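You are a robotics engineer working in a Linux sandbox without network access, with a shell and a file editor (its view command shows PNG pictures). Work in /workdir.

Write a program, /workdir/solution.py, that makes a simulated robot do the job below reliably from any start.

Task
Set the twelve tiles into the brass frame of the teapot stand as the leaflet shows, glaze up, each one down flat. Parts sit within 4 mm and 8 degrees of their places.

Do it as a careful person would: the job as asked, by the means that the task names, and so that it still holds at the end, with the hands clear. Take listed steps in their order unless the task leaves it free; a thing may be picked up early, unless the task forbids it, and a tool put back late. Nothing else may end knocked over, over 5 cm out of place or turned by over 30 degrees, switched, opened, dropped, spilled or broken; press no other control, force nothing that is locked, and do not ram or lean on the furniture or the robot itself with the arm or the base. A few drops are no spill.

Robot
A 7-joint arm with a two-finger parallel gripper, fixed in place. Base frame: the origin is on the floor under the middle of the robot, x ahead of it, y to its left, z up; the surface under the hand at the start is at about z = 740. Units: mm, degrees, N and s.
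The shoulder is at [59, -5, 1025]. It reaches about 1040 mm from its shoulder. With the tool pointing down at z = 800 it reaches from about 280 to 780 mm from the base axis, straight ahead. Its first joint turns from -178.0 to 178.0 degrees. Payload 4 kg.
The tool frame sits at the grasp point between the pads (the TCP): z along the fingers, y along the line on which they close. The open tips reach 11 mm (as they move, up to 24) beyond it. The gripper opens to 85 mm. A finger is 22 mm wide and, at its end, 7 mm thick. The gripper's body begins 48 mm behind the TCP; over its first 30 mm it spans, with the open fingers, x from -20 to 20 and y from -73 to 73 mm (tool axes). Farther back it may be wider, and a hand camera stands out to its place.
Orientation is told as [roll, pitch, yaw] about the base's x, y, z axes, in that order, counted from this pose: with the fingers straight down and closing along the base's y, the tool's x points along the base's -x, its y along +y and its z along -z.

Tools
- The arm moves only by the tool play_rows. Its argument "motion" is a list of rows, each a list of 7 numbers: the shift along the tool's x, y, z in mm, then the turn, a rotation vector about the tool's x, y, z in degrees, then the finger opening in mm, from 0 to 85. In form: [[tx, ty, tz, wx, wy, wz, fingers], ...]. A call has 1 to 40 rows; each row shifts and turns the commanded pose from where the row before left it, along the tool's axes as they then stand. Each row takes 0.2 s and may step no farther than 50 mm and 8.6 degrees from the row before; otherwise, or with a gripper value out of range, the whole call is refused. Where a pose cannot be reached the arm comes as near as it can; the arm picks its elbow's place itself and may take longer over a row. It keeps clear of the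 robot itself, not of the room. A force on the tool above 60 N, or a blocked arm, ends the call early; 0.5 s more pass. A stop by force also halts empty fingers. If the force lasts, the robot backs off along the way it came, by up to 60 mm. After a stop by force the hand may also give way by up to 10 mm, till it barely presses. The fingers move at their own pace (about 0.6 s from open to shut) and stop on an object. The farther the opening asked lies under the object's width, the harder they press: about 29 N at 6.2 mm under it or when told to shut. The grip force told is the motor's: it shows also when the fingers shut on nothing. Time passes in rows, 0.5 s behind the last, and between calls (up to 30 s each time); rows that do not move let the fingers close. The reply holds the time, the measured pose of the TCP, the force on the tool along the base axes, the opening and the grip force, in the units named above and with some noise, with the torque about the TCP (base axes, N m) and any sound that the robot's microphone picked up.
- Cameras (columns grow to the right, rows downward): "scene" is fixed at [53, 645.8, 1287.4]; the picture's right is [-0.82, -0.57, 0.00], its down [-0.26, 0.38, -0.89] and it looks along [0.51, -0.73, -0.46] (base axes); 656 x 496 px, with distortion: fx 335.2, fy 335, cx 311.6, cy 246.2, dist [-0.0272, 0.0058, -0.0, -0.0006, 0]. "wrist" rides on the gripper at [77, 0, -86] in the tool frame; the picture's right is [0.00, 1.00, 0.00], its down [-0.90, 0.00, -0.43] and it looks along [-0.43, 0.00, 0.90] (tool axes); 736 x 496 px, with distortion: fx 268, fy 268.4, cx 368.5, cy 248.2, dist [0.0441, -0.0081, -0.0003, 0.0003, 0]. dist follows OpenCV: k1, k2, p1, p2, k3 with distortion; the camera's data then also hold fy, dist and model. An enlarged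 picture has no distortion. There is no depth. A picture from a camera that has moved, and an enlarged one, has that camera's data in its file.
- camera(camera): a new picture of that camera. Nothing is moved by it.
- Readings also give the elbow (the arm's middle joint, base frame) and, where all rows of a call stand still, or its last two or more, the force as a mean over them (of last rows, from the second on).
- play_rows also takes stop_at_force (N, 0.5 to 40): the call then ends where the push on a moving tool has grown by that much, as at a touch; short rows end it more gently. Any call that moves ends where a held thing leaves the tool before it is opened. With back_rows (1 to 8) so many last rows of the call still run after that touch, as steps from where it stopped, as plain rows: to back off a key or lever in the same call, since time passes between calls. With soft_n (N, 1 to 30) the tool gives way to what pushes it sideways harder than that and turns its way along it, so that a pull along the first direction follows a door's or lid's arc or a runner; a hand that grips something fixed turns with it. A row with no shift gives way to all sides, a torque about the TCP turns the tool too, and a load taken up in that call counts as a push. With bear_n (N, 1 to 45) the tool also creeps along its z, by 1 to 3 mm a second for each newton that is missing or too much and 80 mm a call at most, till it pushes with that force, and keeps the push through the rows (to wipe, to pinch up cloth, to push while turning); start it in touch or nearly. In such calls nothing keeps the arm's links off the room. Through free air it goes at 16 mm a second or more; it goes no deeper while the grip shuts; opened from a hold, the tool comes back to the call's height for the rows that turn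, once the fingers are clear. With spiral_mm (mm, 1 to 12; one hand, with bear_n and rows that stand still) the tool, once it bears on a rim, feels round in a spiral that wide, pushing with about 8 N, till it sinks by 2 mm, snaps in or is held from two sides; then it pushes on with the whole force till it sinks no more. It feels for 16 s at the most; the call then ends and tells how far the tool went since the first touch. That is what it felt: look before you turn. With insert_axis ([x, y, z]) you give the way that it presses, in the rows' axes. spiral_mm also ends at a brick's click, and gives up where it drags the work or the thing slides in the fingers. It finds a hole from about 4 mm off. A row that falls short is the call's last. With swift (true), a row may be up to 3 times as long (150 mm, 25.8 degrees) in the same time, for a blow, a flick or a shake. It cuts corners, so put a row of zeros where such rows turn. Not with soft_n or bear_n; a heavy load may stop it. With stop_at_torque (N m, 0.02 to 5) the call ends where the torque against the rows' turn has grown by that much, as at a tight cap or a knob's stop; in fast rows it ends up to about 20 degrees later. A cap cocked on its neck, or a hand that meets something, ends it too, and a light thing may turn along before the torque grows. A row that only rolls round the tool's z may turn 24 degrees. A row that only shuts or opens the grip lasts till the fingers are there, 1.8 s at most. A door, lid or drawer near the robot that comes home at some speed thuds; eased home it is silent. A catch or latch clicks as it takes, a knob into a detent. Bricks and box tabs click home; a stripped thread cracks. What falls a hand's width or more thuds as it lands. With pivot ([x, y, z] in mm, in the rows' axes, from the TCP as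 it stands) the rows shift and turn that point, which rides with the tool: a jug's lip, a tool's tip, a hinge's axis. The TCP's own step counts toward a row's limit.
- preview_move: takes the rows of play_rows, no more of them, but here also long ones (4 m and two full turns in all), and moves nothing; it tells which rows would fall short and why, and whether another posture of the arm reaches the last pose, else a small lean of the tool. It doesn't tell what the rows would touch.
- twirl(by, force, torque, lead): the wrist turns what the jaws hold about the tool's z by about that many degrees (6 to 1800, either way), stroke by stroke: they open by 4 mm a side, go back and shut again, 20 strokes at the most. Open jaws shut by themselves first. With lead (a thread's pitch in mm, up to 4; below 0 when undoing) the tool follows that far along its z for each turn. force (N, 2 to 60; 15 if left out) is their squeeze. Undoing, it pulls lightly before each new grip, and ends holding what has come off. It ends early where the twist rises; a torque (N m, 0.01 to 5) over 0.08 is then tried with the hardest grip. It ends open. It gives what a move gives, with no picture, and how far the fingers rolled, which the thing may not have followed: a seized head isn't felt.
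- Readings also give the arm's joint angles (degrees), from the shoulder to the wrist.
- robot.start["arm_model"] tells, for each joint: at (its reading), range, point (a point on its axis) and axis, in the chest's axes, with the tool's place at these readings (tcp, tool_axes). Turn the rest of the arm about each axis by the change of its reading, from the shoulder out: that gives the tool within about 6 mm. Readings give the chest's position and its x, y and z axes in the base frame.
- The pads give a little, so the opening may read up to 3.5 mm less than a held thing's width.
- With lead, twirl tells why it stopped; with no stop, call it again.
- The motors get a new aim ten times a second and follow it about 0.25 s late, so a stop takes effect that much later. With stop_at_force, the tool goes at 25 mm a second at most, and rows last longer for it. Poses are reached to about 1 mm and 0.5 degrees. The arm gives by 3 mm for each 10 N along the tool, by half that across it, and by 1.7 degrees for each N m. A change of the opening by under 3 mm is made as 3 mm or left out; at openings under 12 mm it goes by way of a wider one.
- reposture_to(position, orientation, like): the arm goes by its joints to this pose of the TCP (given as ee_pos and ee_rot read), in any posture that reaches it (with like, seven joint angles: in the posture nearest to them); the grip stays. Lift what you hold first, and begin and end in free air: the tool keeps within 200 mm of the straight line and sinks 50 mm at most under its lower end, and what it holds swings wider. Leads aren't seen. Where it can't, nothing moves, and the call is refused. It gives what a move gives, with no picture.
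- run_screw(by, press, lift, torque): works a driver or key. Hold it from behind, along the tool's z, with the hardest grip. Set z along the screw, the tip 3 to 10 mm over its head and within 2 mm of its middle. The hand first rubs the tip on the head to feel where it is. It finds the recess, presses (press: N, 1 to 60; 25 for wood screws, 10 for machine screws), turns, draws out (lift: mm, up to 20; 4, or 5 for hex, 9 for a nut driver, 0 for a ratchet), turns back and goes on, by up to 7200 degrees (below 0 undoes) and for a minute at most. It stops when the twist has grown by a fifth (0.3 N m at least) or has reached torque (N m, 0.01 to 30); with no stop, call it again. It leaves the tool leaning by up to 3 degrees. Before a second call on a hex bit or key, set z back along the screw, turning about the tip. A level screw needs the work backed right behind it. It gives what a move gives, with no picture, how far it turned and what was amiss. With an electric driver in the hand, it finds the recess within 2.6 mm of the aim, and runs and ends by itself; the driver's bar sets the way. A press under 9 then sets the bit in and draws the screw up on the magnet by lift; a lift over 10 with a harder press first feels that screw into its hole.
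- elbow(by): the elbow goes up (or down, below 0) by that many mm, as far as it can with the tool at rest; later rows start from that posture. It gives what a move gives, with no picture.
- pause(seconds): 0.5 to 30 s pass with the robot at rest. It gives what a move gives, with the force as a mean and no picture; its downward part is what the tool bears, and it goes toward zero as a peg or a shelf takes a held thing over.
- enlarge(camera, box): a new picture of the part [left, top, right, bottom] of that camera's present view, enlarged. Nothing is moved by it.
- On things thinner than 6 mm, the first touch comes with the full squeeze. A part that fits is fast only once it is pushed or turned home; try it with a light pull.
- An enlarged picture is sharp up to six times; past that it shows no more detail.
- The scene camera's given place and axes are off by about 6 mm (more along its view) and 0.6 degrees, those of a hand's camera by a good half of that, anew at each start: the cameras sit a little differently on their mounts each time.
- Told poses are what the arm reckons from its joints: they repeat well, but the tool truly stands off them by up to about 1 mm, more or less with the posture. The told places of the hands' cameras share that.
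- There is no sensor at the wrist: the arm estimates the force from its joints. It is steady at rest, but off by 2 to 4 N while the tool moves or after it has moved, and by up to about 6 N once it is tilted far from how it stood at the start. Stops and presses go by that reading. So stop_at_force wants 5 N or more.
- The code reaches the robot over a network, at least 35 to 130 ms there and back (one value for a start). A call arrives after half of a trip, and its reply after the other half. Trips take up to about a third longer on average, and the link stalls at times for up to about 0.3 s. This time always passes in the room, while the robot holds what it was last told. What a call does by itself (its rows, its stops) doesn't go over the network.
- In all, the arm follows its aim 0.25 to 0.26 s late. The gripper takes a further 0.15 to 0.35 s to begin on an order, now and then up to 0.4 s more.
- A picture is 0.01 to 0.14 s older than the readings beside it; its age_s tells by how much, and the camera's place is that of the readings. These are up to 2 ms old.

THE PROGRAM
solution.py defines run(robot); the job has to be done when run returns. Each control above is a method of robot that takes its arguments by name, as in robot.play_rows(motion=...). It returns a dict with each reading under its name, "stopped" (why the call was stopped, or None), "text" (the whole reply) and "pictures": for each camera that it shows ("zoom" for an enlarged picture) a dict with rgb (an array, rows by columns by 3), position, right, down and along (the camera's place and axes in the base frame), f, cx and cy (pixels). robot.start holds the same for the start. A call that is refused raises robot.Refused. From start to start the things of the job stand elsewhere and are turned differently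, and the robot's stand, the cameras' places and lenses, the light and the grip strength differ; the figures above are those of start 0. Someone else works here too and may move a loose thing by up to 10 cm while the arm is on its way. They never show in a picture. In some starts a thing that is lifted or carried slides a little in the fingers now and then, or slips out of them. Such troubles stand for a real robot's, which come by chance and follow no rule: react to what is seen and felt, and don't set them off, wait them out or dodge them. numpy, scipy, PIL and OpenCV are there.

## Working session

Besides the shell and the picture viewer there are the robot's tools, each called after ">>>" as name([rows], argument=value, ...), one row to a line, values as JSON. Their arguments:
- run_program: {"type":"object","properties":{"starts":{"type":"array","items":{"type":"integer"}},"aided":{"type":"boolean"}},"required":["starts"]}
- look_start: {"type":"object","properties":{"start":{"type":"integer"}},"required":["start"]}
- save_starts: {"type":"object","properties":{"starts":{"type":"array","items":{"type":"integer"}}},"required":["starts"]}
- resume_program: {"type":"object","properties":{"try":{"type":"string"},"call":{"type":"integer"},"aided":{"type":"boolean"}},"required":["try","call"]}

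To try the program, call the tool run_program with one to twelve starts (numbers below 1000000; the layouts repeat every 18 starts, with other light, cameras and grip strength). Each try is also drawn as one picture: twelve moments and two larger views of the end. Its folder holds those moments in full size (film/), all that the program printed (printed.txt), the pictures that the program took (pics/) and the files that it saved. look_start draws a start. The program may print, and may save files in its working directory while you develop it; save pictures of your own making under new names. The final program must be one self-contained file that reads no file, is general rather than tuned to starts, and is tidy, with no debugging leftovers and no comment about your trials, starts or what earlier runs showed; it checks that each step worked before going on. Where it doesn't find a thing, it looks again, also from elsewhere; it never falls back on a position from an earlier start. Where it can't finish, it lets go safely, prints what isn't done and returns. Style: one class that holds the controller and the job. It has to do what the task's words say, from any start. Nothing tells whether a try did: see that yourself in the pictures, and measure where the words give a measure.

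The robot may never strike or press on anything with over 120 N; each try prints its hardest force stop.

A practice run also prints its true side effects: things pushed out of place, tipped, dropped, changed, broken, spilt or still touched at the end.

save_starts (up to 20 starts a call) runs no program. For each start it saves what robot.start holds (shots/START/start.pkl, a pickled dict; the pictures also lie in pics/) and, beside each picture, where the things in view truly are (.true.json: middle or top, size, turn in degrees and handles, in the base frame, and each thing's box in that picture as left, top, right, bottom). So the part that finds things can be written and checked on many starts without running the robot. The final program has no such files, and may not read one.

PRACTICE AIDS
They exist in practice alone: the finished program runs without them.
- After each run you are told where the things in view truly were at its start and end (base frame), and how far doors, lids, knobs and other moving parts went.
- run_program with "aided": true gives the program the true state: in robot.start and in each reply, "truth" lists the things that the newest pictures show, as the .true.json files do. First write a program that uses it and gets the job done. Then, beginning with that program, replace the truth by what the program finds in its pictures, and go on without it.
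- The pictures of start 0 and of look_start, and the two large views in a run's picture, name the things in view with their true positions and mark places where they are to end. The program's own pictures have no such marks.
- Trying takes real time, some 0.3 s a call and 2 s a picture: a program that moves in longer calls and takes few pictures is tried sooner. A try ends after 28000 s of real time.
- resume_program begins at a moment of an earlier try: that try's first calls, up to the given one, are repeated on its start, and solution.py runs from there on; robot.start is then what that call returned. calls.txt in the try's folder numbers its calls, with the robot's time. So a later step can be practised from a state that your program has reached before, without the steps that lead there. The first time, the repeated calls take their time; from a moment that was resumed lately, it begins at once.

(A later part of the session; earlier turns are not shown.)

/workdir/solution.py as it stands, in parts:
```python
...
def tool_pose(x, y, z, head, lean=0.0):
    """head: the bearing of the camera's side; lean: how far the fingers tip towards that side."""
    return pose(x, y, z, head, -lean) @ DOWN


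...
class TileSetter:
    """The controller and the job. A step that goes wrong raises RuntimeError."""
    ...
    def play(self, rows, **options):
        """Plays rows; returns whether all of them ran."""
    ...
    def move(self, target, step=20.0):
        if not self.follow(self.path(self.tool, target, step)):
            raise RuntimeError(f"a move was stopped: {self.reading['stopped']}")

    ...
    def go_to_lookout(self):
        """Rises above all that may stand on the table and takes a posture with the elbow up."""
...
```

```bash
cd /workdir && sed -n 1,330p src/f_job.py
```

```text
class TileSetter:
    """The controller and the job. A step that goes wrong raises RuntimeError."""

    def __init__(self, robot):
        self.robot, self.reading = robot, robot.start
        joints = robot.start["arm_model"]["point"]
        self.shoulder = np.array(robot.start["chest position"]) + [*joints[0][:2], joints[1][2]]
        self.opening = OPEN
        self.mount_error = np.eye(4)
        self.table = 740.0
        self.frame = self.leaflet = None
        self.trays, self.tiles = [], []
        self.held = self.hold = self.taken_from = None      # a tile, its pose in the tool and before

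    # ---- the room

    def things(self, without=None):
        known = [self.frame, self.leaflet, *self.trays, *self.tiles]
        return [thing for thing in known if thing is not None and thing is not without and thing is not self.held]

    def resting_pose(self, place):
        """The pose of a tile that lies flat there on the frame's floor, a tray or the table."""
        level = self.table + TILE
        for thing, half, top in [(self.frame, (66, 66), 0), *((t, (112, 122), TILE - TRAY_DEPTH) for t in self.trays)]:
            if (abs((inv(thing.pose) @ place)[:2, 3]) < half).all():
                level = thing.pose[2, 3] + top
        return pose(*place[:2, 3], level, yaw_of(place))

    def put_frame(self, place):
        """Notes where the frame stands; the tiles that are set go with it."""
        for tile in self.tiles:
            if tile.slot:
                tile.pose = place @ inv(self.frame.pose) @ tile.pose
        self.frame.pose = place

    # ---- reach and room to move

    @property
    def tool(self):
        roll, pitch, yaw = self.reading["ee_rot"]
        return pose(*self.reading["ee_pos"], yaw, pitch, roll) @ pose(pitch=180)

    def bearing(self, point):
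        return np.degrees(np.arctan2(point[1] - self.shoulder[1], point[0] - self.shoulder[0]))

    def posture(self, tool):
        """A tool pose as the wrist's x and y, the TCP's z, roll, pitch and the twist off the arm."""
        wrist = tool[:3, 3] - HAND * tool[:3, 2]
        roll, pitch, head = Rotation.from_matrix((tool @ DOWN)[:3, :3]).as_euler("xyz", degrees=True)
        return np.array([*wrist[:2], tool[2, 3], roll, pitch, wrap(head - self.bearing(wrist))])

    def tool_at(self, posture):
        x, y, z, roll, pitch, twist = posture
        tool = pose(x, y, z, twist + self.bearing((x, y)), pitch, roll) @ DOWN
        tool[:2, 3] += HAND * tool[:2, 2]
        return tool

    def reaches(self, tool, spare=0.0):
        stretch = norm(tool[:3, 3] - HAND * tool[:3, 2] - self.shoulder)
        lean = tilt_of(tool @ DOWN)
        return 260 < stretch < REACH + spare and abs(self.posture(tool)[5]) <= 190 + spare - 1.5 * lean

    def arm_gap(self, tool):
        """The room round the hand's body and the arm, whose elbow sinks as the wrist twists."""
        line = tool[:3, 3] - HAND * tool[:3, 2] - self.shoulder
        length = norm(line)
        ahead = (UPPER_ARM ** 2 - FOREARM ** 2 + length ** 2) / (2 * length)
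        up = np.cross(np.cross(line, [0, 0, 1]), line)
        rise = np.sqrt(max(UPPER_ARM ** 2 - ahead ** 2, 0)) * np.cos(np.radians(15 + 0.25 * abs(self.posture(tool)[5])))
        elbow = ahead * line / length + rise * up / norm(up)
        links = self.shoulder + np.r_[np.linspace(0.4 * elbow, elbow, 9), np.linspace(elbow, line, 9)]
        points = np.r_[apply(tool, HAND_SPHERES[:, :3]), links]
        radii = np.r_[HAND_SPHERES[:, 3], np.full(len(links), 58)]
        return min(gap(points, radii, [self.leaflet] if self.leaflet else []),
                   (points[:, 2] - radii).min() - self.table - FRAME)

    def finger_gap(self, tool, opening, without=None):
        points = apply(tool, finger_points(opening))
        return min(gap(points, 0, self.things(without)), points[:, 2].min() - self.table)

    def can_stand(self, tool, rise=0.0):
        """Whether the arm has reach and room at a pose and that far above it."""
        return self.reaches(tool) and self.reaches(raised(tool, rise), 8) and self.arm_gap(tool) > 0

    # ---- moving

    def path(self, start, target, step):
        """Tool poses, a row apart, that never twist the wrist past its stop."""
        here, there = self.posture(start), self.posture(target)
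        last_joint = self.reading["joint angles"][6]
        here[5] = last_joint + wrap(here[5] - last_joint)
        if abs(here[5] + wrap(there[5] - here[5])) < 190:
            there[5] = here[5] + wrap(there[5] - here[5])
        rough = [self.tool_at(posture) for posture in np.linspace(here, there, 9)]
        steps = np.array([step_of(inv(a) @ b) for a, b in zip(rough, rough[1:])])
        count = 8 * max(norm(steps[:, :3], axis=1).max() / step, norm(steps[:, 3:], axis=1).max() / 8)
        return [self.tool_at(posture) for posture in np.linspace(here, there, int(count) + 2)]

    def play(self, rows, **options):
        """Plays rows; returns whether all of them ran."""
        for first in range(0, len(rows), 40):
            motion = [[*map(float, row), float(self.opening)] for row in rows[first:first + 40]]
            self.reading = self.robot.play_rows(motion=motion, **options)
            if self.held and self.reading["grip_width"] < 3:
                self.held = None
                raise RuntimeError("the tile slipped out of the fingers")
            if self.reading["stopped"]:
                return False
        return True

    def follow(self, poses, **options):
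        rows = [step_of(inv(a) @ b) for a, b in zip(poses, poses[1:])]
        return self.play(rows + [np.zeros(6)], **options)

    def move(self, target, step=20.0):
        if not self.follow(self.path(self.tool, target, step)):
            raise RuntimeError(f"a move was stopped: {self.reading['stopped']}")

    def feel(self, target):
        """Moves gently; returns whether the tool got there without touching anything."""
        return self.follow(self.path(self.tool, target, 3.0), stop_at_force=7)

    def set_fingers(self, opening):
        self.opening = min(opening, OPEN)
        self.play(np.zeros((3, 6)))

    def travel(self, target):
        """Goes to a pose in free air, by way of a higher one where something stands in the way."""
        start, step = self.tool, 28.0 if self.held else 45.0
        load = apply(self.hold, self.held.shape.corners - [0, 0, TILE]) if self.held else np.zeros((0, 3))
        points = np.r_[finger_points(self.reading["grip_width"])[::5], load]
        for rise in (0, 15, 40, 100, 200):
            stops = [start, raised(start, rise), raised(target, rise), target] if rise else [start, target]
            legs = [self.path(a, b, step) for a, b in zip(stops, stops[1:])]
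            crossing = legs[len(legs) // 2][1:-1]
            if all(self.reaches(tool, 15) and self.arm_gap(tool) > -8
                   and gap(apply(tool, points), 0, self.things()) > 3 for tool in crossing):
                break
        else:
            raise RuntimeError("there is no free way")
        if not self.follow([start] + [tool for leg in legs for tool in leg[1:]]):
            raise RuntimeError(f"a move was stopped: {self.reading['stopped']}")
        if norm(self.tool[:3, 3] - target[:3, 3]) > 12:
            raise RuntimeError("the arm fell short of its aim")

    def go_to_lookout(self):
        """Rises above all that may stand on the table and takes a posture with the elbow up."""
        tool = self.tool
        lookout = tool_pose(400, 90, self.table + 380, 0, 25.5)
        self.move(raised(tool, max(lookout[2, 3] - tool[2, 3], 0)), 40)
        angles = Rotation.from_matrix((lookout @ pose(pitch=180))[:3, :3]).as_euler("xyz", degrees=True)
        self.reading = self.robot.reposture_to(position=lookout[:3, 3].tolist(), orientation=angles.tolist(),
                                               like=[15, -10, 0, 110, 0, 50, -15])
        self.set_fingers(OPEN)

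    def go_and_face(self, point, distance, twist=0.0, lean=25.0):
        """Aims the camera at a point, with the twist and lean nearest to those asked that are free."""
        for more_twist, more_lean in itertools.product((0, -0.3 * twist, 45, -45), (0, 12, -12, 24, -24)):
            tool = tool_pose(0, 0, 0, self.bearing(point) + twist + more_twist, lean + more_lean)
            tool[:3, 3] = point - apply(tool @ CAMERA, np.array([[0, 0, distance]]))[0]
            if self.can_stand(tool):
                return self.travel(tool)
        raise RuntimeError("there is no place to look from")

    # ---- looking

    def look(self, centre=None, half=None):
        """An enlarged picture of a level rectangle, or of all that the hand camera sees."""
        size = np.array([736, 496])
        low, high = np.zeros(2), size
        if centre is not None:
            lens = Record(camera=self.tool @ CAMERA @ self.mount_error, f=268.0, centre=368 + 248j)
            pixels = project(lens, centre + np.array(list(itertools.product((-1, 1), repeat=3))) * [*half, 8])
            pixels = np.c_[pixels.real, pixels.imag]
            low = np.clip(pixels.min(0), 0, size - 40)
            high = np.clip(pixels.max(0), low + 40, size)
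        reply = self.robot.enlarge(camera="wrist", box=[int(v) for v in (*low, *high)])
        return make_view(reply["pictures"]["zoom"], self.mount_error, self.reading["grip_width"])

    def look_at(self, thing, margin=6.0):
        half = 75 if thing is self.frame else thing.shape.radius
        return self.look(thing.pose[:3, 3], (half + margin, half + margin))

    def see_frame(self, doubt=(1.5, 1.0, 0.15, 0.7)):
        """Measures the frame anew from where the camera is."""
        seen = new_thing("frame", self.frame.pose)
        if fit(seen, self.look_at(self.frame), doubt, self.tiles) < 0.7:
            raise RuntimeError("the frame is not where it was")
        self.put_frame(pose(*seen.pose[:3, 3], yaw_of(seen.pose)))

    def find_furniture(self):
        """Finds the frame, the leaflet and the trays, from one viewpoint after the other."""
        frame, leaflet, trays = None, None, []
        area = (620, 90), (380, 620)
        for x, y, z in ((400, 90, 380), (520, 90, 320), (480, -200, 350), (480, 350, 350)):
            self.travel(tool_pose(x, y, self.table + z, 0, 25.5))
            view = self.look()
            for _, place in [] if frame else candidates(view, "frame", *area, self.table + FRAME - 5, 0.35)[:4]:
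                seen = new_thing("frame", raised(place, 5))
                if fit(seen, view, (3, 3, 0.4, 2)) > max(0.72, frame.score if frame else 0):
                    frame = seen
            for _, place in candidates(view, "tray", *area, self.table + TRAY, 0.5)[:4]:
                tray = new_thing("tray", place)
                if fit(tray, view, (3, 2, 0.3, 1.5)) > 0.8 and all(apart(place, t.pose) > 200 for t in trays):
                    tray.pose = pose(*tray.pose[:2, 3], self.table + TRAY, yaw_of(tray.pose))
                    trays.append(tray)
            leaflet = leaflet or frame and find_leaflet(view, frame)
            if leaflet and len(trays) >= 2:
                break
        if not leaflet:
            raise RuntimeError(f"the {'leaflet' if frame else 'frame'} was not found")
        upright = yaw_of((self.frame or leaflet).pose)
        yaw = upright + wrap(4 * (yaw_of(frame.pose) - upright)) / 4
        self.frame, self.leaflet, self.trays = self.frame or frame, leaflet, trays
        self.put_frame(pose(*frame.pose[:2, 3], self.table + FRAME, yaw))

    def calibrate(self):
        """Feels how high the frame is, and learns from views of it how the camera truly sits."""
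        self.mount_error = np.eye(4)
        cameras, sightings = [], []

        def sight(twist, lean, aside):
            self.go_and_face(self.frame.pose[:3, 3] + [0, aside, 0], 215, twist, lean)
            view, seen = self.look_at(self.frame, 15), new_thing("frame", self.frame.pose)
            if fit(seen, view, (5, 4, 0.7, 1.5), self.tiles) < 0.75:
                raise RuntimeError("the frame is not where it was")
            cameras.append(view.camera)
            sightings.append(seen.pose)

        sight(0, 20, -60)
        sight(0, 20, 60)
        centre = sightings[-1][:3, 3]
        above = tool_pose(*centre + [0, 0, finger_reach(SHUT) + 40], self.bearing(centre))
        self.travel(above)
        self.set_fingers(SHUT)
        self.move(raised(above, -25))
        if self.feel(raised(above, -55)):
            raise RuntimeError("the frame was not felt")
        height = self.tool[2, 3] - finger_reach(SHUT)
        self.opening = OPEN
        self.move(above)
        for twist in (110, -110, 0):
            sight(twist, 0, 0)
        mount_error, place, disagreement = solve_mount(cameras, sightings, height)
        if disagreement > 2.0 or norm(mount_error[:3, 3]) > 15:
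            raise RuntimeError("the views of the frame disagree")
        self.mount_error, self.table = mount_error, height - FRAME
        self.put_frame(place)

    def missing(self, kind):
        return 4 - sum(tile.kind == kind for tile in self.tiles)

    def spot_tiles(self, centre, half):
        """Adds the tiles that a picture of a level rectangle shows."""
        view = self.look(np.r_[centre, self.table + 18], half)
        for kind, least in (("star", 0.35), ("edge", 0.5), ("corner", 0.42)):
            colours = {slot.colour for slot in SLOTS if slot.kind == kind}
            found = []
            for _, place in candidates(view, kind, centre, half, self.table + 18, least)[:40 * self.missing(kind)]:
                tile = new_thing(kind, place)
                if len(found) < 10 and glaze_colour(tile, view, [self.leaflet]) in colours:
                    fit(tile, view, (2, 3, 0.5, 4), [self.leaflet])
                    tile.colour = glaze_colour(tile, view, [self.leaflet])
                    found.append(tile)
            for tile in sorted(found, key=lambda tile: -tile.score):
                twins = [other for other in self.tiles if other.kind == kind
                         and (apart(other.pose, tile.pose) < 16 or kind == "star" and other.colour == tile.colour)]
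                if (tile.score > 0.83 and tile.colour in colours and self.missing(kind) and not twins
                        and share_seen(tile, view, [self.leaflet]) > 0.85):
                    level = self.resting_pose(tile.pose)
                    tile.pose = level
                    fit(tile, view, (1.5, 0.05, 0.05, 1), [self.leaflet])
                    self.tiles.append(tile)

    def find_tiles(self):
        """Seeks the tiles that are not yet set, strip by strip, and then from other viewpoints."""
        self.tiles = [tile for tile in self.tiles if tile.slot]
        for x, y in ((520, 90), (520, -260), (520, 440), (620, 265), (620, -85), (560, 580), (560, -420)):
            if len(self.tiles) < len(SLOTS):
                self.travel(tool_pose(x, y, self.table + 320, 0, 25.5))
            for ahead in (140, 320, -40):
                if len(self.tiles) < len(SLOTS):
                    self.spot_tiles((x + ahead, y), (135, 215))

    # ---- planning

    def grips(self, tile, leans):
        """The ways in which the tile can be taken as it lies, with what each costs."""
        for grip, flipped, lean, depth in itertools.product(GRIPS[tile.kind], (0, 1), leans, DEPTHS[tile.kind]):
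            on_tile = grip_pose(grip, flipped, lean, depth)
            tool = tile.pose @ on_tile
            if self.can_stand(tool, 40):
                for play in (12, 6):
                    if self.finger_gap(tool, grip.width + play, tile) > 1.2:
                        blind = grip.shoulder and not flipped
                        cost = grip.cost + abs(lean) + 40 * blind - 2 * depth - play + abs(self.posture(tool)[5]) / 15
                        yield Record(on_tile=on_tile, width=grip.width, opening=grip.width + play, cost=cost)
                        break

    def release_height(self, tool, width, tile):
        """How far over its place a tile has to be let go, for the fingers to stay clear."""
        for height in np.arange(0, 12, 0.5):
            if all(self.finger_gap(raised(tool, height), width + play, tile) > 0.45 for play in (0, RELEASE)):
                return height
        return np.inf

    def plan_setting(self, tile, slots):
        """The best grip and slot for setting a tile straight from where it lies; or None."""
        best = None
        for grip in sorted(self.grips(tile, (0, 5, -5, 10, -10, 15, -15, 20)), key=lambda grip: grip.cost):
            for slot in (slot for slot in slots if slot.colour == tile.colour):
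                for seat in seats(slot):
                    tool = self.frame.pose @ seat @ grip.on_tile
                    cost = grip.cost + abs(self.posture(tool)[5]) / 10
                    if (best is None or cost < best.cost) and self.can_stand(tool, 45):
                        cost += 3 * self.release_height(tool, grip.width, tile)
                        if cost < (best.cost if best else np.inf):
                            best = Record(grip=grip, slot=slot, seat=seat, cost=cost)
        return best

    def free_places(self, tile):
        """Level places in the trays with room round them for the tile, the roomiest first."""
        places = []
        for tray, x, y in itertools.product(self.trays, range(-75, 76, 15), range(-90, 91, 15)):
            place = tray.pose @ pose(x, y, TILE - TRAY_DEPTH)
            room = gap(raised(place, -TILE)[None, :3, 3], 0, [t for t in self.tiles if t is not tile])
            room = min(room, 109 - abs(x), 119 - abs(y)) - tile.shape.radius
            if room > 4 and norm(place[:2, 3] - self.shoulder[:2]) < 690:
                places.append((min(room, 25) - apart(place, tile.pose) / 50, place))
```

```bash
cd /workdir && sed -n 331,700p src/f_job.py; cat src/z_dev.py; cat dev/build.sh; cat dev/lib.py; cat dev/ov.py
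```

```text
        return [place for _, place in sorted(places, key=lambda entry: -entry[0])]

    def plan_parking(self, tile, grip, slots):
        """A place to put a tile down with this grip, from where it can be set; or None."""
        for place, yaw in itertools.product(self.free_places(tile)[:25], range(0, 360, 20)):
            parked = place @ pose(yaw=yaw)
            tool = parked @ grip.on_tile
            if (abs(self.posture(tool)[5]) < 100 and self.can_stand(tool, 40)
                    and self.finger_gap(tool, grip.width + RELEASE, tile) > 2):
                before, tile.pose = tile.pose, parked
                plan = self.plan_setting(tile, slots)
                tile.pose = before
                if plan and plan.cost < 30:
                    return parked
        return None

    # ---- handling

    def take(self, tile, grip):
        """Looks closely at a tile, grips it and lifts it."""
        planned = tile.pose
        self.opening = min(grip.opening, OPEN)
        self.travel(raised(planned @ grip.on_tile, 36))
        fit_level(tile, self.look_at(tile, 12), (2.5, 3, 3, 3), self.things(tile))
        if tile.score < 0.75:
            raise RuntimeError(f"the {tile.colour} {tile.kind} is not where it was")
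        target = tile.pose @ grip.on_tile
        self.move(raised(target, 16))
        if not self.feel(target):
            raise RuntimeError("the fingers touched something beside the tile")
        self.set_fingers(SHUT)
        if not -4.5 < self.reading["grip_width"] - grip.width < 2.5:
            raise RuntimeError("the fingers did not close on the tile")
        self.held, self.hold, self.taken_from, tile.slot = tile, inv(self.tool) @ tile.pose, self.tool, None
        self.move(raised(self.tool, self.table + FRAME + TILE + 8 - tile.pose[2, 3]), 10)

    def see_held(self, resting=False):
        """Measures how the tile sits in the fingers; a resting one lies flat on the frame's floor."""
        tile = self.held
        tile.pose = expected = self.tool @ self.hold
        view = self.look_at(tile, 10)
        if resting:
            tile.pose = self.resting_pose(expected)
            fit(tile, view, (1.2, 0.05, 0.5, 1.5))
        else:
            fit_level(tile, view, (1.5, 2.5, 3, 2), [])
        if tile.score < 0.75:
            tile.pose = expected
            fit(tile, view, (4, 4, 10, 6))
            fit(tile, view, (1, 2, 3, 2))
        if tile.score < 0.75:
            raise RuntimeError("the tile is not seen in the fingers")
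        self.hold = inv(self.tool) @ tile.pose

    def aim(self, seat, height):
        """The tool pose that brings the held tile that high over its seat."""
        return raised(self.frame.pose @ seat, height) @ inv(self.hold)

    def release(self):
        """Opens the fingers a little and rises off the tile."""
        tile, self.held = self.held, None
        tile.pose = self.tool @ self.hold
        self.set_fingers(self.reading["grip_width"] + RELEASE)
        self.move(raised(self.tool, 12), 5)
        self.opening = OPEN
        self.move(raised(self.tool, 28))

    def insert(self, seat, width):
        """Lines the held tile up over its seat, lowers it into the frame and lets go."""
        tile = self.held
        self.travel(self.aim(seat, TILE + 8))
        for height in (TILE + 5, TILE + 3, TILE + 1.5, TILE + 1.5, TILE + 1.5):
            self.see_frame()
            self.see_held()
            above = tile.pose[2, 3] - self.frame.pose[2, 3]
            if above < TILE + 4 and misfit(tile, raised(self.frame.pose @ seat, above)) < 0.35:
                break
            self.move(self.aim(seat, height))
        drop = self.release_height(self.aim(seat, 0), width, tile)
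        if drop == np.inf:
            raise RuntimeError("the fingers have no room in the frame")
        touched = not self.feel(self.aim(seat, drop if drop else -1.5))
        if (self.tool @ self.hold)[2, 3] - self.frame.pose[2, 3] > drop + 2.5:
            raise RuntimeError("the tile met something on its way down")
        for _ in range(3):
            self.see_frame()
            self.see_held(resting=touched and not drop)
            above = tile.pose[2, 3] - self.frame.pose[2, 3]
            if misfit(tile, raised(self.frame.pose @ seat, above)) < 0.3:
                break
            self.feel(self.aim(seat, above))
        self.release()
        tile.pose = self.frame.pose @ seat

    def park(self, place):
        """Puts the held tile down flat at a free place."""
        tile = self.held
        self.travel(pose(*place[:2, 3], self.table + FRAME + TILE + 8, yaw_of(place)) @ inv(self.hold))
        self.see_held()
        self.move(raised(place, 8) @ inv(self.hold))
        self.feel(raised(place, -2.5) @ inv(self.hold))
        self.release()
        tile.pose = self.resting_pose(tile.pose)

    def check_seat(self, tile, limit):
        """Measures a tile in the frame, and notes its slot if it lies flat within the limit of it."""
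        tile.slot = None
        flat = fit_level(tile, self.look_at(tile, 10), (1.2, 3, 4, 2), self.things(tile))
        if tile.score < 0.7:
            raise RuntimeError(f"the {tile.colour} {tile.kind} is not seen in the frame")
        for slot in SLOTS:
            if flat and slot.colour == tile.colour and min(
                    misfit(tile, self.frame.pose @ seat) for seat in seats(slot)) < limit:
                tile.slot = slot

    # ---- the job

    def open_slots(self):
        """The empty slots of the first step that is not finished."""
        for step in STEPS:
            slots = [slot for slot in step if not any(tile.slot is slot for tile in self.tiles)]
            if slots:
                return slots
        return []

    def set_next_tile(self):
        slots = self.open_slots()
        loose = [tile for tile in self.tiles if not tile.slot and any(s.colour == tile.colour for s in slots)]
        loose.sort(key=lambda tile: apart(tile.pose, self.frame.pose) > 90 and norm(tile.pose[:2, 3] - self.shoulder[:2]))
        for tile in loose:
            plan = self.plan_setting(tile, slots)
            if plan and plan.cost < 45:
                self.take(tile, plan.grip)
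                self.insert(plan.seat, plan.grip.width)
                self.see_frame()
                return self.check_seat(tile, 2.0 if tile.kind == "star" else 1.0)
        for tile in loose:
            for grip in sorted(self.grips(tile, range(-15, 56, 5)), key=lambda grip: grip.cost)[:6]:
                place = self.plan_parking(tile, grip, slots)
                if place is not None:
                    self.take(tile, grip)
                    return self.park(place)
        raise RuntimeError(f"no {slots[0].kind} tile can be taken")

    def let_go(self):
        """Puts a held tile back where it lay, and lifts the hand clear."""
        if self.held:
            self.move(raised(self.tool, max(0, self.table + FRAME + TILE + 8 - (self.tool @ self.hold)[2, 3])), 10)
            self.travel(raised(self.taken_from, 30))
            self.feel(raised(self.taken_from, -1))
            self.release()
        if self.opening == SHUT:
            self.set_fingers(self.reading["grip_width"] + RELEASE)
        self.move(raised(self.tool, max(0, self.table + 110 - self.tool[2, 3])))
        self.opening = OPEN

    def run(self):
        self.go_to_lookout()
        calibrated = surveyed = False
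        troubles = 0
        for _ in range(60):
            try:
                if not surveyed:
                    self.let_go()
                    self.find_furniture()
                    if not calibrated:
                        self.calibrate()
                        calibrated = True
                    self.find_tiles()
                    surveyed = True
                if not self.open_slots():
                    break
                self.set_next_tile()
            except RuntimeError as trouble:
                print(f"Looking again: {trouble}.")
                surveyed, troubles = False, troubles + 1
                if troubles > 3:
                    break
        self.let_go()
        print(f"{sum(bool(tile.slot) for tile in self.tiles)} tiles are set.")


DEPTHS = {"corner": (6.0, 9.0), "edge": (6.0, 9.0), "star": (7.0,)}
RELEASE = 7.0

def run(robot):
    TileSetter(robot).run()


# ======== development logging only ========
import time as _time, pickle as _pickle, traceback as _tb, sys as _sys
np.set_printoptions(suppress=True, linewidth=200, precision=2)
_log = open("log.txt", "w"); _S = Record(n=0, me=None, t0=_time.time(), view=0)
def log(*a):
    print(f"[{_S.n} {_S.me.reading['time'] if _S.me else 0:.0f}s]", *[' '.join(str(x).split()) for x in a], file=_log, flush=True)
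def _p(T): return f"({T[0,3]:.2f} {T[1,3]:.2f} {T[2,3]:.2f} y{yaw_of(T):.1f} t{tilt_of(T):.1f})"
class _Robot:
    def __init__(s, r): s._r = r; s.start = r.start; s.Refused = r.Refused
    def __getattr__(s, name):
        f = getattr(s._r, name)
        def call(**kw):
            _S.n += 1; t = _time.time()
            r = f(**kw)
            if "ee_pos" in r:
                log(name, len(kw.get("motion", [])), "F" if "stop_at_force" in kw else "", r["ee_pos"], r["ee_rot"], "w", r["grip_width"], "f", r["force"], "q", np.round(r["joint angles"]).astype(int), "el", round(r["elbow"][2]), r["stopped"] or "", [k + ':' + str(r[k]) for k in r if 'sound' in k or 'heard' in k] or "", f"{_time.time()-t:.1f}")
            elif "truth" in r: _S.truth = r["truth"]
            return r
        return call
_fit0, _view0 = fit, make_view
def make_view(picture, mount_error, opening):
    v = _view0(picture, mount_error, opening); v.n = _S.n
    me = _S.me
    _pickle.dump(dict(pic={k: x for k, x in picture.items() if k != 'rgb'}, mount=mount_error, opening=opening, table=me.table, held=me.held and me.held.kind, hold=me.hold, tool=me.tool,
                      things=[(t.kind, t.colour, t.pose, bool(t.slot)) for t in me.things()]), open(f"v{_S.n:03d}.pkl", "wb"))
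    return v
def fit(thing, view, doubt, others=()):
    before = thing.pose; s = _fit0(thing, view, doubt, others)
    who = _sys._getframe(1).f_code.co_name
    if who not in ("evidence", "spot_tiles"):
        rel = ""
        if _S.me.frame is not None and thing.kind in GRIPS and apart(thing.pose, _S.me.frame.pose) < 90:
            T = min((_S.me.frame.pose @ q for sl in SLOTS if sl.kind == thing.kind for q in seats(sl)), key=lambda T: misfit(thing, T))
            rel = f"SEAT {step_of(inv(T) @ thing.pose)}"
        log("   fit", who, thing.kind, f"{s:.2f}", _p(thing.pose), "d", step_of(inv(before) @ thing.pose), rel)
    if who not in ("evidence",):
        _pickle.dump((_S.n, who, thing.kind, before, doubt, thing.pose, s), _S.fits); _S.fits.flush()
    return s
_S.fits = open("fits.pkl", "wb")
def _wrap(name, after):
    f = getattr(TileSetter, name)
    def g(self, *a, **k):
        t = _time.time()
        try: r = f(self, *a, **k)
        except RuntimeError as e:
            log("TROUBLE in", name, e); raise
        after(self, a, r, _time.time() - t); return r
    setattr(TileSetter, name, g)
_wrap("find_furniture", lambda s, a, r, t: log("FURNITURE", [(x.kind, _p(x.pose)) for x in [s.frame, s.leaflet, *s.trays]]))
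_wrap("calibrate", lambda s, a, r, t: log("CAL", step_of(s.mount_error), s.table, _p(s.frame.pose)))
_wrap("find_tiles", lambda s, a, r, t: log("TILES", len(s.tiles), [(x.colour, _p(x.pose), round(float(x.score), 2)) for x in s.tiles if not x.slot]))
_wrap("take", lambda s, a, r, t: log("TOOK", a[0].colour, _p(a[0].pose), "grip", a[1].width, f"cost {a[1].cost:.0f} lean {tilt_of(a[1].on_tile @ DOWN):.0f}", "hold", s.hold[:3, 3]))
_wrap("park", lambda s, a, r, t: log("PARKED", _p(a[0])))
_wrap("insert", lambda s, a, r, t: None)
_wrap("check_seat", lambda s, a, r, t: log("CHECK", a[0].colour, bool(a[0].slot), "misfit %.2f" % min(misfit(a[0], s.frame.pose @ q) for sl in SLOTS if sl.kind == a[0].kind for q in seats(sl))))
def run(robot):
    _S.me = None
    me = TileSetter(_Robot(robot)); _S.me = me
    try: me.run()
    except Exception:
        log(_tb.format_exc()); print(_tb.format_exc()[-700:])
    print(f"calls {_S.n} robot {me.reading['time']:.0f}s real {_time.time()-_S.t0:.0f}s")
#!/bin/sh
cd /workdir
if [ "$1" = final ]; then cat src/[a-y]_*.py > solution.py; else cat src/[a-z]_*.py > solution.py; fi
python3 -m py_compile solution.py && wc -l solution.py
import glob,sys,os,pickle,time
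sys.path.insert(0,'/workdir/dev')
from truth import truth,pic,rundir
from mont import mont
import numpy as np
np.set_printoptions(suppress=True,linewidth=200,precision=2)
exec(compile(''.join(open(f).read() for f in sorted(glob.glob('/workdir/src/[a-y]_*.py'))),'SRC','exec'),globals())
if 'CAMERA' not in globals(): CAMERA=pose(77,0,-86)@pose(pitch=-25.55)@pose(yaw=90)
def kind_of(n): return 'frame' if 'frame' in n else 'leaflet' if 'leaf' in n else 'tray' if 'tray' in n else n.split()[1]
def true_things(T):
    out=[]
    for t in T:
        k=kind_of(t['name']); z=740 if k=='leaflet' else t['foot_top_z'][1]
        th=new_thing(k,pose(t['centre'][0],t['centre'][1],z,t['yaw'])); th.colour=t['name'].split()[0]; out.append(th)
    return out
def draw(view,things,scale=1,others=()):
    im=cv2.resize((view.image**2).astype(np.uint8)[...,::-1],None,fx=scale,fy=scale,interpolation=cv2.INTER_CUBIC)
    for t in things:
        P=apply(t.pose,t.shape.edges[:,:3]); v=visible(view,P,[*things,*others]); u=(project(view,P)+.5+.5j)*scale-.5-.5j
        for p,ok,w in zip(u,v,t.shape.edges[:,9]):
            if ok: cv2.circle(im,(int(round(p.real*8)),int(round(p.imag*8))),8,(255,0,255) if w==1 else (255,255,0),-1,cv2.LINE_AA,3)
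    return im
# python3 dev/ov.py RUN cols n1 n2 ... : overlays of the last fit made on these calls' pictures
from lib import *
import json
import re
def num(L): return sorted(L,key=lambda f:int(re.findall(r'\d+',f.split('/')[-1])[0]))
def fits(run):
    out=[]
    with open(f'{run}/fits.pkl','rb') as f:
        while True:
            try: out.append(pickle.load(f))
            except EOFError: return out
def load(run,n):
    d=pickle.load(open(f'{run}/v{n:03d}.pkl','rb')); p=dict(d['pic']); p['rgb']=cv2.imread(num(glob.glob(f'{run}/pics/*_zoom.png'))[num(glob.glob(f'{run}/v*.pkl')).index(f'{run}/v{n:03d}.pkl')])[...,::-1]
    v=make_view(p,d['mount'],d['opening']); T=[]
    for k,c,P,sl in d['things']: t=new_thing(k,P); t.colour=c; t.slot=sl; T.append(t)
    if d['held']: h=new_thing(d['held'],d['tool']@d['hold']); T.append(h)
    return v,T,d
if __name__=='__main__':
    run=glob.glob(f'runs/{sys.argv[1]}*')[0]; F=fits(run); ims=[]; cols=int(sys.argv[2])
    for n in map(int,sys.argv[3:]):
        v,T,d=load(run,n); f=[x for x in F if x[0]==n]
        th=[new_thing(x[2],x[5]) for x in (f if f and f[0][1] in('spot_tiles','find_furniture') else f[-1:])]
        im=draw(v,th,1.5,[t for t in T if th and t.kind in GRIPS and (t.kind!=th[0].kind or apart(t.pose,th[0].pose)>15)]); cv2.putText(im,f'{n} '+(f'{f[-1][6]:.2f}' if f else ''),(8,30),0,1,(0,255,0),2); ims.append(im)
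    mont(ims,'my/m1.png',cols,min(1104,1950//cols))
```

```bash
cd /workdir && grep -n "TOOK\|CHECK\|TROUBLE" runs/008*/log.txt | cut -c1-200 | head -40; sed -n 62,135p runs/008*/log.txt | cut -c1-210
```

```text
43:[39 86s] TOOK black (525.90 187.52 759.00 y-82.0 t0.0) grip 7.68 cost -19 lean 0 hold [ 6.9 10.79 18.24]
82:[70 107s] CHECK black False misfit 2.51
90:[76 116s] TOOK black (629.31 18.74 764.07 y179.5 t0.0) grip 40.4 cost -6 lean 0 hold [-0.07 -0.48 17.23]
131:[107 137s] CHECK black True misfit 0.81
139:[113 148s] TOOK black (534.76 -205.74 759.00 y-97.0 t0.0) grip 7.68 cost -17 lean 0 hold [ 5.96 10.08 18.05]
179:[144 169s] CHECK black False misfit 1.63
187:[150 178s] TOOK black (629.67 19.14 763.97 y179.3 t0.0) grip 40.4 cost -6 lean 0 hold [-0.18 0.69 16.23]
202:[161 185s] TROUBLE in insert the frame is not where it was
230:[188 242s] TOOK black (630.44 19.40 763.62 y179.7 t0.0) grip 40.4 cost -6 lean 0 hold [ 0.42 0.34 16.28]
254:[206 252s] TROUBLE in insert the frame is not where it was
282:[233 310s] TOOK black (631.07 18.86 763.62 y-179.9 t0.0) grip 40.4 cost -6 lean 0 hold [-0.16 -0.76 16.49]
310:[254 322s] TROUBLE in insert the frame is not where it was
339:[281 381s] TOOK black (632.24 17.62 763.62 y179.2 t0.0) grip 40.4 cost -6 lean 0 hold [ 0.49 0.53 17.08]
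363:[299 391s] TROUBLE in insert the frame is not where it was
[55 95s] play_rows 2  [620.9, 30.0, 793.8] [1.7, 1.2, 179.4] w 7.6 f [-0.7, 1.6, 0.0] q [ -2 49 -10 81 13 50 -14] el 1302   1.2
[56 96s] play_rows 5 F [620.8, 31.5, 783.8] [1.7, 0.8, 179.8] w 7.6 f [-0.4, 1.3, -0.7] q [ -2 50 -10 81 13 49 -14] el 1295   2.1
[57 98s] fit see_frame frame 0.90 (583.46 -26.44 764.03 y-91.0 t0.1) d [-0.02 0.35 0.21 -0.07 0.1 -0. ] 
[58 98s] fit fit_level corner 0.88 (631.06 20.79 769.47 y179.8 t1.3) d [-0.49 -0.69 0.22 1.25 -0.04 0.59] SEAT [ 0.2 -1.03 5.43 1.31 -0.3 0.76]
[58 98s] fit fit_level corner 0.87 (630.92 20.81 769.25 y179.3 t0.3) d [ 0.13 -0.02 0. 0. -0. -0.5 ] SEAT [ 0.33 -1.05 5.22 0.07 -0.26 0.26]
[59 98s] play_rows 2 F [621.4, 30.8, 784.0] [1.7, 0.8, 179.7] w 7.6 f [-0.3, 1.5, -0.8] q [ -2 50 -10 81 13 50 -13] el 1295   1.3
[60 100s] fit see_frame frame 0.89 (583.10 -26.26 763.86 y-91.0 t0.1) d [-0.17 -0.36 -0.17 -0.05 0.08 -0.01] 
[61 100s] fit fit_level corner 0.90 (631.33 20.14 769.34 y179.6 t0.7) d [ 0.18 -0.04 -0.11 0.63 0.09 0.35] SEAT [-0.43 -0.21 5.48 0.69 -0.16 0.52]
[61 100s] fit fit_level corner 0.90 (631.38 20.17 769.45 y179.3 t0.3) d [-0.05 -0.04 -0. 0. 0. -0.28] SEAT [-0.48 -0.24 5.59 0.07 -0.26 0.24]
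[62 100s] play_rows 2 F [620.8, 30.5, 783.8] [1.4, 1.2, 179.2] w 7.6 f [0.0, 1.8, -1.0] q [ -2 50 -10 82 12 49 -14] el 1297   1.3
[63 101s] fit see_frame frame 0.92 (583.23 -26.22 764.06 y-91.0 t0.1) d [-0.04 0.13 0.2 -0.1 0.07 -0.04] 
[64 101s] fit fit_level corner 0.88 (630.90 20.15 769.76 y178.6 t0.5) d [-0.11 -0.29 0.49 -0.25 -0.17 -0.22] SEAT [ 0.16 -0.21 5.7 -0.49 -0.03 -0.43]
[64 101s] fit fit_level corner 0.89 (630.64 20.07 769.27 y178.7 t0.3) d [ 0.26 0.09 0. -0. -0. 0.15] SEAT [ 0.42 -0.12 5.2 -0.24 0.14 -0.28]
[65 101s] play_rows 2 F [621.3, 30.0, 783.7] [1.8, 1.5, 179.3] w 7.6 f [0.1, 1.8, -1.0] q [ -2 50 -10 82 13 48 -14] el 1297   1.4
[66 102s] play_rows 3  [621.3, 30.0, 783.8] [1.8, 1.5, 179.3] w 14.8 f [0.0, 1.9, -0.9] q [ -2 50 -10 82 13 48 -14] el 1297   1.2
[67 104s] play_rows 4  [621.2, 30.3, 795.8] [1.8, 1.5, 179.3] w 14.8 f [-0.1, 1.5, -2.3] q [ -2 49 -10 81 12 50 -14] el 1303   0.8
[68 105s] play_rows 3  [621.5, 30.6, 823.7] [1.9, 1.4, 179.3] w 84.7 f [-0.3, 1.8, -2.6] q [ -2 46 -10 80 12 53 -13] el 1315   1.0
[69 107s] fit see_frame frame 0.92 (583.26 -26.16 763.87 y-90.9 t0.0) d [-0.06 0.03 -0.19 -0.01 -0. 0.13] 
[70 107s] fit fit_level corner 0.91 (629.88 19.02 766.08 y179.5 t0.6) d [1.16 0.94 2.02 0.18 0.6 0.54] SEAT [1.08 1.11 2.21 0.18 0.6 0.41]
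[70 107s] fit fit_level corner 0.99 (629.06 18.64 764.07 y179.4 t0.0) d [ 0.82 0.38 0. -0. 0. -0.16] SEAT [ 1.9 1.5 0.2 -0. 0. 0.25]
[70 107s] CHECK black False misfit 2.51
[71 107s] play_rows 7  [628.8, 18.3, 816.0] [-0.1, 0.1, -135.2] w 52.8 f [-1.3, 1.3, -0.9] q [-11 51 -24 77 22 57 28] el 1293   1.7
[72 110s] fit fit_level corner 0.99 (629.34 18.77 764.18 y179.5 t0.1) d [-0.29 -0.13 0.11 0.08 -0.06 0.11] SEAT [ 1.61 1.36 0.31 0.08 -0.06 0.36]
[72 110s] fit fit_level corner 0.99 (629.31 18.74 764.07 y179.5 t0.0) d [ 0.03 0.03 0. 0. -0. -0. ] SEAT [ 1.65 1.4 0.2 -0. -0. 0.35]
[73 110s] play_rows 2  [629.1, 19.6, 796.0] [-0.2, -0.4, -135.8] w 52.8 f [0.4, 2.8, -1.7] q [-10 53 -23 77 22 56 26] el 1283   0.7
[74 111s] play_rows 7 F [629.6, 18.4, 780.2] [-0.2, 0.1, -135.8] w 52.8 f [0.1, 1.8, -1.0] q [-10 54 -23 78 23 53 26] el 1276   1.2
[75 113s] play_rows 3  [629.7, 18.4, 781.3] [-0.1, 0.1, -135.3] w 40.5 f [0.0, 2.3, -1.1] q [-10 54 -23 78 23 53 27] el 1276   1.6
[76 114s] play_rows 4  [629.6, 18.1, 803.4] [-0.1, 0.1, -135.3] w 40.5 f [-0.3, 1.7, -1.7] q [-11 52 -24 77 22 56 27] el 1287   1.6
[76 116s] TOOK black (629.31 18.74 764.07 y179.5 t0.0) grip 40.4 cost -6 lean 0 hold [-0.07 -0.48 17.23]
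[77 116s] play_rows 13  [628.8, -73.5, 804.6] [-0.2, 0.2, 134.2] w 40.5 f [-1.4, 2.7, -0.4] q [ -8 49 0 77 0 54 -38] el 1300   3.9
[78 119s] fit see_frame frame 0.89 (583.07 -26.35 764.08 y-90.9 t0.0) d [ 0.19 -0.19 0.21 -0.02 -0.03 0.02] 
[79 119s] fit fit_level corner 0.99 (629.37 -73.97 788.02 y90.1 t0.2) d [-0.85 -0.21 0.66 0.29 -0.16 1.14] SEAT [ 0.07 -0.01 23.94 0.15 -0.16 0.96]
[79 119s] fit fit_level corner 0.98 (629.09 -73.69 787.37 y90.1 t0.1) d [ 0.28 0.28 0.01 0. -0. -0.03] SEAT [ 0.35 0.28 23.29 -0.14 -0. 0.94]
[80 119s] play_rows 2  [628.8, -73.6, 800.9] [-0.2, 0.2, 133.4] w 40.5 f [-1.4, 2.5, -0.3] q [ -8 50 0 77 0 53 -39] el 1298   1.2
[81 120s] fit see_frame frame 0.86 (583.29 -26.65 764.13 y-90.8 t0.0) d [ 0.29 0.22 0.05 0.01 -0.03 0.02] 
[82 120s] fit fit_level corner 0.99 (629.66 -74.33 784.31 y89.3 t0.2) d [-0.53 -0.58 0.63 0.21 -0.18 -0.02] SEAT [-0. -0.06 20.18 0.07 -0.17 0.1 ]
[82 120s] fit fit_level corner 0.99 (629.39 -74.06 783.68 y89.3 t0.1) d [ 0.27 0.28 0.01 0. -0. -0. ] SEAT [ 0.27 0.22 19.55 -0.14 -0. 0.09]
[83 120s] play_rows 2  [629.7, -74.8, 799.9] [-0.2, 0.2, 133.4] w 40.5 f [-1.7, 2.5, -0.4] q [ -8 50 0 77 0 53 -39] el 1297   1.1
[84 122s] fit see_frame frame 0.86 (583.20 -26.34 764.08 y-90.8 t0.0) d [-0.3 -0.09 -0.04 -0. -0.03 -0.01] 
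[85 122s] fit fit_level corner 0.99 (630.27 -75.05 783.77 y89.3 t0.3) d [ 0.21 0.02 1.09 0.41 -0.02 0.06] SEAT [-1.01 -0.78 19.68 0.27 -0.02 0.17]
[85 122s] fit fit_level corner 0.98 (629.80 -74.56 782.69 y89.2 t0.1) d [ 0.48 0.48 0.01 0. -0. -0.13] SEAT [-0.52 -0.31 18.6 -0.13 -0. 0.04]
[86 122s] play_rows 2  [628.7, -74.0, 797.5] [0.0, 0.1, 133.0] w 40.5 f [-1.4, 1.8, -0.3] q [ -7 50 0 77 0 53 -40] el 1296   1.1
[87 123s] fit see_frame frame 0.85 (583.35 -26.44 763.98 y-90.8 t0.0) d [ 0.1 0.16 -0.1 0.01 -0.03 0.03] 
[88 123s] fit fit_level corner 0.99 (629.34 -74.22 781.08 y88.9 t0.5) d [-0.43 -0.61 0.79 0.45 0.01 0.13] SEAT [-0.12 0.34 17.1 0.53 0.08 -0.26]
[88 123s] fit fit_level corner 0.98 (629.01 -73.86 780.29 y88.8 t0.1) d [ 0.36 0.34 0.01 0. -0. -0.14] SEAT [ 0.24 0.67 16.31 0.09 0.07 -0.41]
[89 123s] play_rows 2  [629.9, -74.0, 797.5] [0.0, 0.1, 133.5] w 40.5 f [-1.6, 1.8, -0.5] q [ -8 50 0 77 0 53 -39] el 1295   1.1
[90 125s] fit see_frame frame 0.84 (583.15 -26.53 764.11 y-90.8 t0.0) d [ 0.1 -0.2 0.13 -0. -0.01 -0. ] 
[91 125s] fit fit_level corner 0.99 (630.38 -74.49 780.94 y89.4 t0.3) d [-0.63 -0.18 0.65 0.24 -0.13 0.1 ] SEAT [-0.28 -0.92 16.83 0.33 -0.07 0.19]
[91 125s] fit fit_level corner 0.99 (630.10 -74.21 780.30 y89.3 t0.1) d [ 0.28 0.28 0.01 0. -0. -0.03] SEAT [-0. -0.63 16.19 0.09 0.06 0.16]
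[92 125s] play_rows 2  [629.2, -74.9, 798.1] [0.0, 0.1, 133.5] w 40.5 f [-1.4, 2.4, -0.5] q [ -8 50 0 77 0 53 -39] el 1296   1.2
[93 126s] play_rows 8 F [629.5, -73.8, 781.2] [-0.3, 0.2, 133.2] w 40.5 f [-1.1, 1.7, 1.4] q [ -8 51 -2 78 1 51 -40] el 1288   2.4
[94 128s] fit see_frame frame 0.71 (583.04 -26.28 764.10 y-90.8 t0.2) d [-0.25 -0.11 -0.01 -0.11 0.11 -0.01] 
[95 128s] fit fit_level corner 0.99 (630.07 -74.11 764.80 y89.0 t0.1) d [-0.13 -0.29 0.8 0.19 0.01 -0.01] SEAT [-0.13 -0.72 0.7 -0. -0.06 -0.13]
[95 128s] fit fit_level corner 0.98 (629.72 -73.74 764.01 y89.0 t0.2) d [ 0.36 0.36 0.01 0. -0. -0.06] SEAT [ 0.23 -0.37 -0.09 -0.2 -0.07 -0.2 ]
[96 128s] play_rows 2 F [629.3, -73.6, 781.2] [-0.2, 0.2, 133.2] w 40.5 f [-1.0, 1.7, 1.8] q [ -8 51 -2 78 1 51 -40] el 1288   1.2
[97 130s] fit see_frame frame 0.71 (583.00 -26.24 764.00 y-90.8 t0.2) d [-0.05 -0.04 -0.11 -0.13 0.14 -0.01] 
[98 130s] fit fit_level corner 0.98 (629.94 -73.99 764.71 y89.0 t0.1) d [-0.42 -0.45 0.7 0.09 -0.04 0.05] SEAT [-0.06 -0.63 0.71 -0.03 -0.04 -0.14]
[98 130s] fit fit_level corner 0.98 (629.63 -73.68 764.01 y89.0 t0.1) d [ 0.31 0.32 0.01 0. -0. -0.01] SEAT [ 0.25 -0.31 0.02 -0.12 -0.01 -0.15]
[99 130s] play_rows 2 F [628.7, -73.7, 781.4] [-0.4, -0.2, 133.8] w 40.5 f [-1.2, 2.4, 2.0] q [ -9 51 -2 78 1 51 -39] el 1288   1.4
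[100 131s] fit see_frame frame 0.74 (582.91 -26.32 763.97 y-90.8 t0.2) d [ 0.08 -0.09 -0.03 -0.12 0.1 0.01] 
[101 131s] fit fit_level corner 0.99 (629.04 -74.17 764.72 y89.6 t0.3) d [-0.51 -0.05 0.51 0.16 0.2 0.02] SEAT [-0.18 0.18 0.75 0.17 -0.24 0.45]
[101 131s] fit fit_level corner 0.98 (628.82 -73.92 764.22 y89.5 t0.4) d [ 0.24 0.22 0. 0. 0. -0.11] SEAT [ 0.07 0.41 0.24 0.02 -0.43 0.34]
[102 131s] play_rows 2 F [628.6, -73.6, 781.4] [0.1, 0.1, 133.2] w 40.5 f [-1.6, 1.7, 2.4] q [ -8 51 -1 78 2 51 -40] el 1288   1.3
[103 133s] play_rows 3  [628.6, -73.7, 780.3] [0.1, 0.1, 133.2] w 48.1 f [-1.9, 1.3, -0.8] q [ -8 51 -1 78 2 51 -40] el 1287   1.3
[104 134s] play_rows 4  [628.5, -73.4, 792.0] [0.1, 0.1, 133.2] w 48.1 f [-1.8, 2.1, -2.7] q [ -8 50 -1 77 2 52 -40] el 1293   0.8
[105 136s] play_rows 3  [628.9, -73.8, 819.4] [0.1, 0.2, 133.2] w 85.1 f [-1.0, 1.6, -2.3] q [ -8 48 -1 76 1 56 -40] el 1306   1.0
[106 137s] fit see_frame frame 0.92 (583.37 -26.50 764.06 y-90.8 t0.0) d [ 0.17 0.47 0.08 -0.02 -0.04 -0.02] 
[107 137s] fit fit_level corner 0.99 (629.10 -74.26 764.42 y88.9 t0.2) d [-0.27 0.12 0.45 0.15 0.02 -0.28] SEAT [-0.08 0.57 0.37 0.15 0.02 -0.26]
[107 137s] fit fit_level corner 0.99 (628.95 -74.11 763.97 y88.9 t0.0) d [ 0.15 0.15 0. 0. 0. -0.05] SEAT [ 0.07 0.72 -0.08 0. -0. -0.3 ]
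[107 137s] CHECK black True misfit 0.81
[108 137s] play_rows 18  [523.3, -211.3, 813.5] [0.1, -0.1, -96.9] w 19.6 f [-0.3, 1.7, 0.4] q [-45 48 -35 91 33 52 81] el 1312   2.6
[109 142s] fit fit_level corner 0.94 (534.73 -205.47 759.72 y-97.4 t1.0) d [-0.02 0.37 0.72 -0.61 -0.78 -0.32] 
[109 142s] fit fit_level corner 0.95 (534.76 -205.74 759.00 y-97.0 t0.0) d [ 0.26 0.07 0. -0. -0. 0.44] 
[110 142s] play_rows 3  [523.2, -210.0, 793.0] [-0.2, -0.1, -97.0] w 19.6 f [-0.5, 1.5, 0.1] q [-44 49 -34 91 34 50 80] el 1302   0.9
```

```bash
cd /workdir && cat > dev/x_steps.py <<'EOF'

import pickle as _pk
def run(robot):
    me = TileSetter(robot)
    me.go_to_lookout()
    rec = []
    me.move(tool_pose(600, 0, 900, 0), 40)
    me.move(tool_pose(600, 0, 850, 40), 40)
    def do(tag, rows, **o):
        me.play(np.array(rows, float), **o)
        rec.append((tag, np.array(rows, float), me.tool, me.reading["joint angles"], me.reading["force"], me.reading["text"] if len(rec) < 2 else ""))
    Z = [0]*6
    do("zero", [Z]); do("zero", [Z])
    for ax in (0, 1):
        e = np.eye(6)[ax]
        for s, n in ((1, 8), (-1, 12), (1, 4)):
            for i in range(n): do(f"s{ax}", [0.3*s*e, Z])
    for i in range(8): do("outback", [[4,4,-4,0,0,0],Z,[-4,-4,4,0,0,0],Z])
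    for i in range(8): do("updown", [[0,0,-4,0,0,0],Z,[0,0,4,0,0,0],Z])
    for i in range(4):
        do("down", [[0,0,3,0,0,0],Z])
    for i in range(4):
        do("up", [[0,0,-3,0,0,0],Z])
    for i in range(4):
        do("downF", [[0,0,3,0,0,0],Z], stop_at_force=7)
    for i in range(6):
        do("tiny", [[0.01,0,0,0,0,0],Z])
    for i in range(6):
        do("slow", [[0.1*(-1)**i,0,0,0,0,0]]*10+[Z]*3)
    _pk.dump(rec, open("rec.pkl", "wb"))
EOF
cat src/[a-y]_*.py dev/x_steps.py > solution.py
```

```text
(no output)
```

>>> run_program(starts=[0], aided=true)

```text
start 0: the program ran to its end; ended at 120 s after 95 calls; force stops 0; side effects: none; picture: runs/009_start0/film.png
truly, at the start (base frame, mm): brass tile frame middle [583.0, -26.0, 752.0], turned -91.0 degrees; black corner tile middle [506.0, 265.0, 751.0], turned -73.0 degrees; teal edge tile middle [589.0, 293.0, 751.0], turned -101.0 degrees; blue star tile middle [668.0, 296.0, 751.0], turned -97.0 degrees; black corner tile middle [535.0, -206.0, 751.0], turned -97.0 degrees; teal edge tile middle [601.0, -210.0, 751.0], turned -107.0 degrees; white star tile middle [680.0, -213.0, 751.0], turned -104.0 degrees; black corner tile middle [526.0, 188.0, 751.0], turned -82.0 degrees; teal edge tile middle [590.0, 192.0, 751.0], turned -81.0 degrees; yellow star tile middle [669.0, 190.0, 751.0], turned -78.0 degrees; black corner tile middle [544.0, -301.0, 751.0], turned 41.0 degrees; teal edge tile middle [594.0, -313.0, 751.0], turned -93.0 degrees; red star tile middle [672.0, -319.0, 751.0], turned -102.0 degrees; brown tile tray middle [610.0, -261.0, 745.0], turned -94.0 degrees
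truly, at the end (base frame, mm): brass tile frame middle [583.0, -26.0, 752.0], turned -91.0 degrees; black corner tile middle [506.0, 265.0, 751.0], turned -73.0 degrees; teal edge tile middle [589.0, 293.0, 751.0], turned -101.0 degrees; blue star tile middle [668.0, 296.0, 751.0], turned -97.0 degrees; black corner tile middle [535.0, -206.0, 751.0], turned -97.0 degrees; teal edge tile middle [601.0, -210.0, 751.0], turned -107.0 degrees; white star tile middle [680.0, -213.0, 751.0], turned -104.0 degrees; black corner tile middle [526.0, 188.0, 751.0], turned -82.0 degrees; teal edge tile middle [590.0, 192.0, 751.0], turned -81.0 degrees; yellow star tile middle [669.0, 190.0, 751.0], turned -78.0 degrees; black corner tile middle [544.0, -301.0, 751.0], turned 41.0 degrees; teal edge tile middle [594.0, -313.0, 751.0], turned -93.0 degrees; red star tile middle [672.0, -319.0, 751.0], turned -102.0 degrees; grey tile tray middle [602.0, 243.0, 745.0], turned -89.0 degrees; tile leaflet middle [872.0, -15.0, 873.0], turned -87.0 degrees; brown tile tray middle [610.0, -261.0, 745.0], turned -94.0 degrees
```

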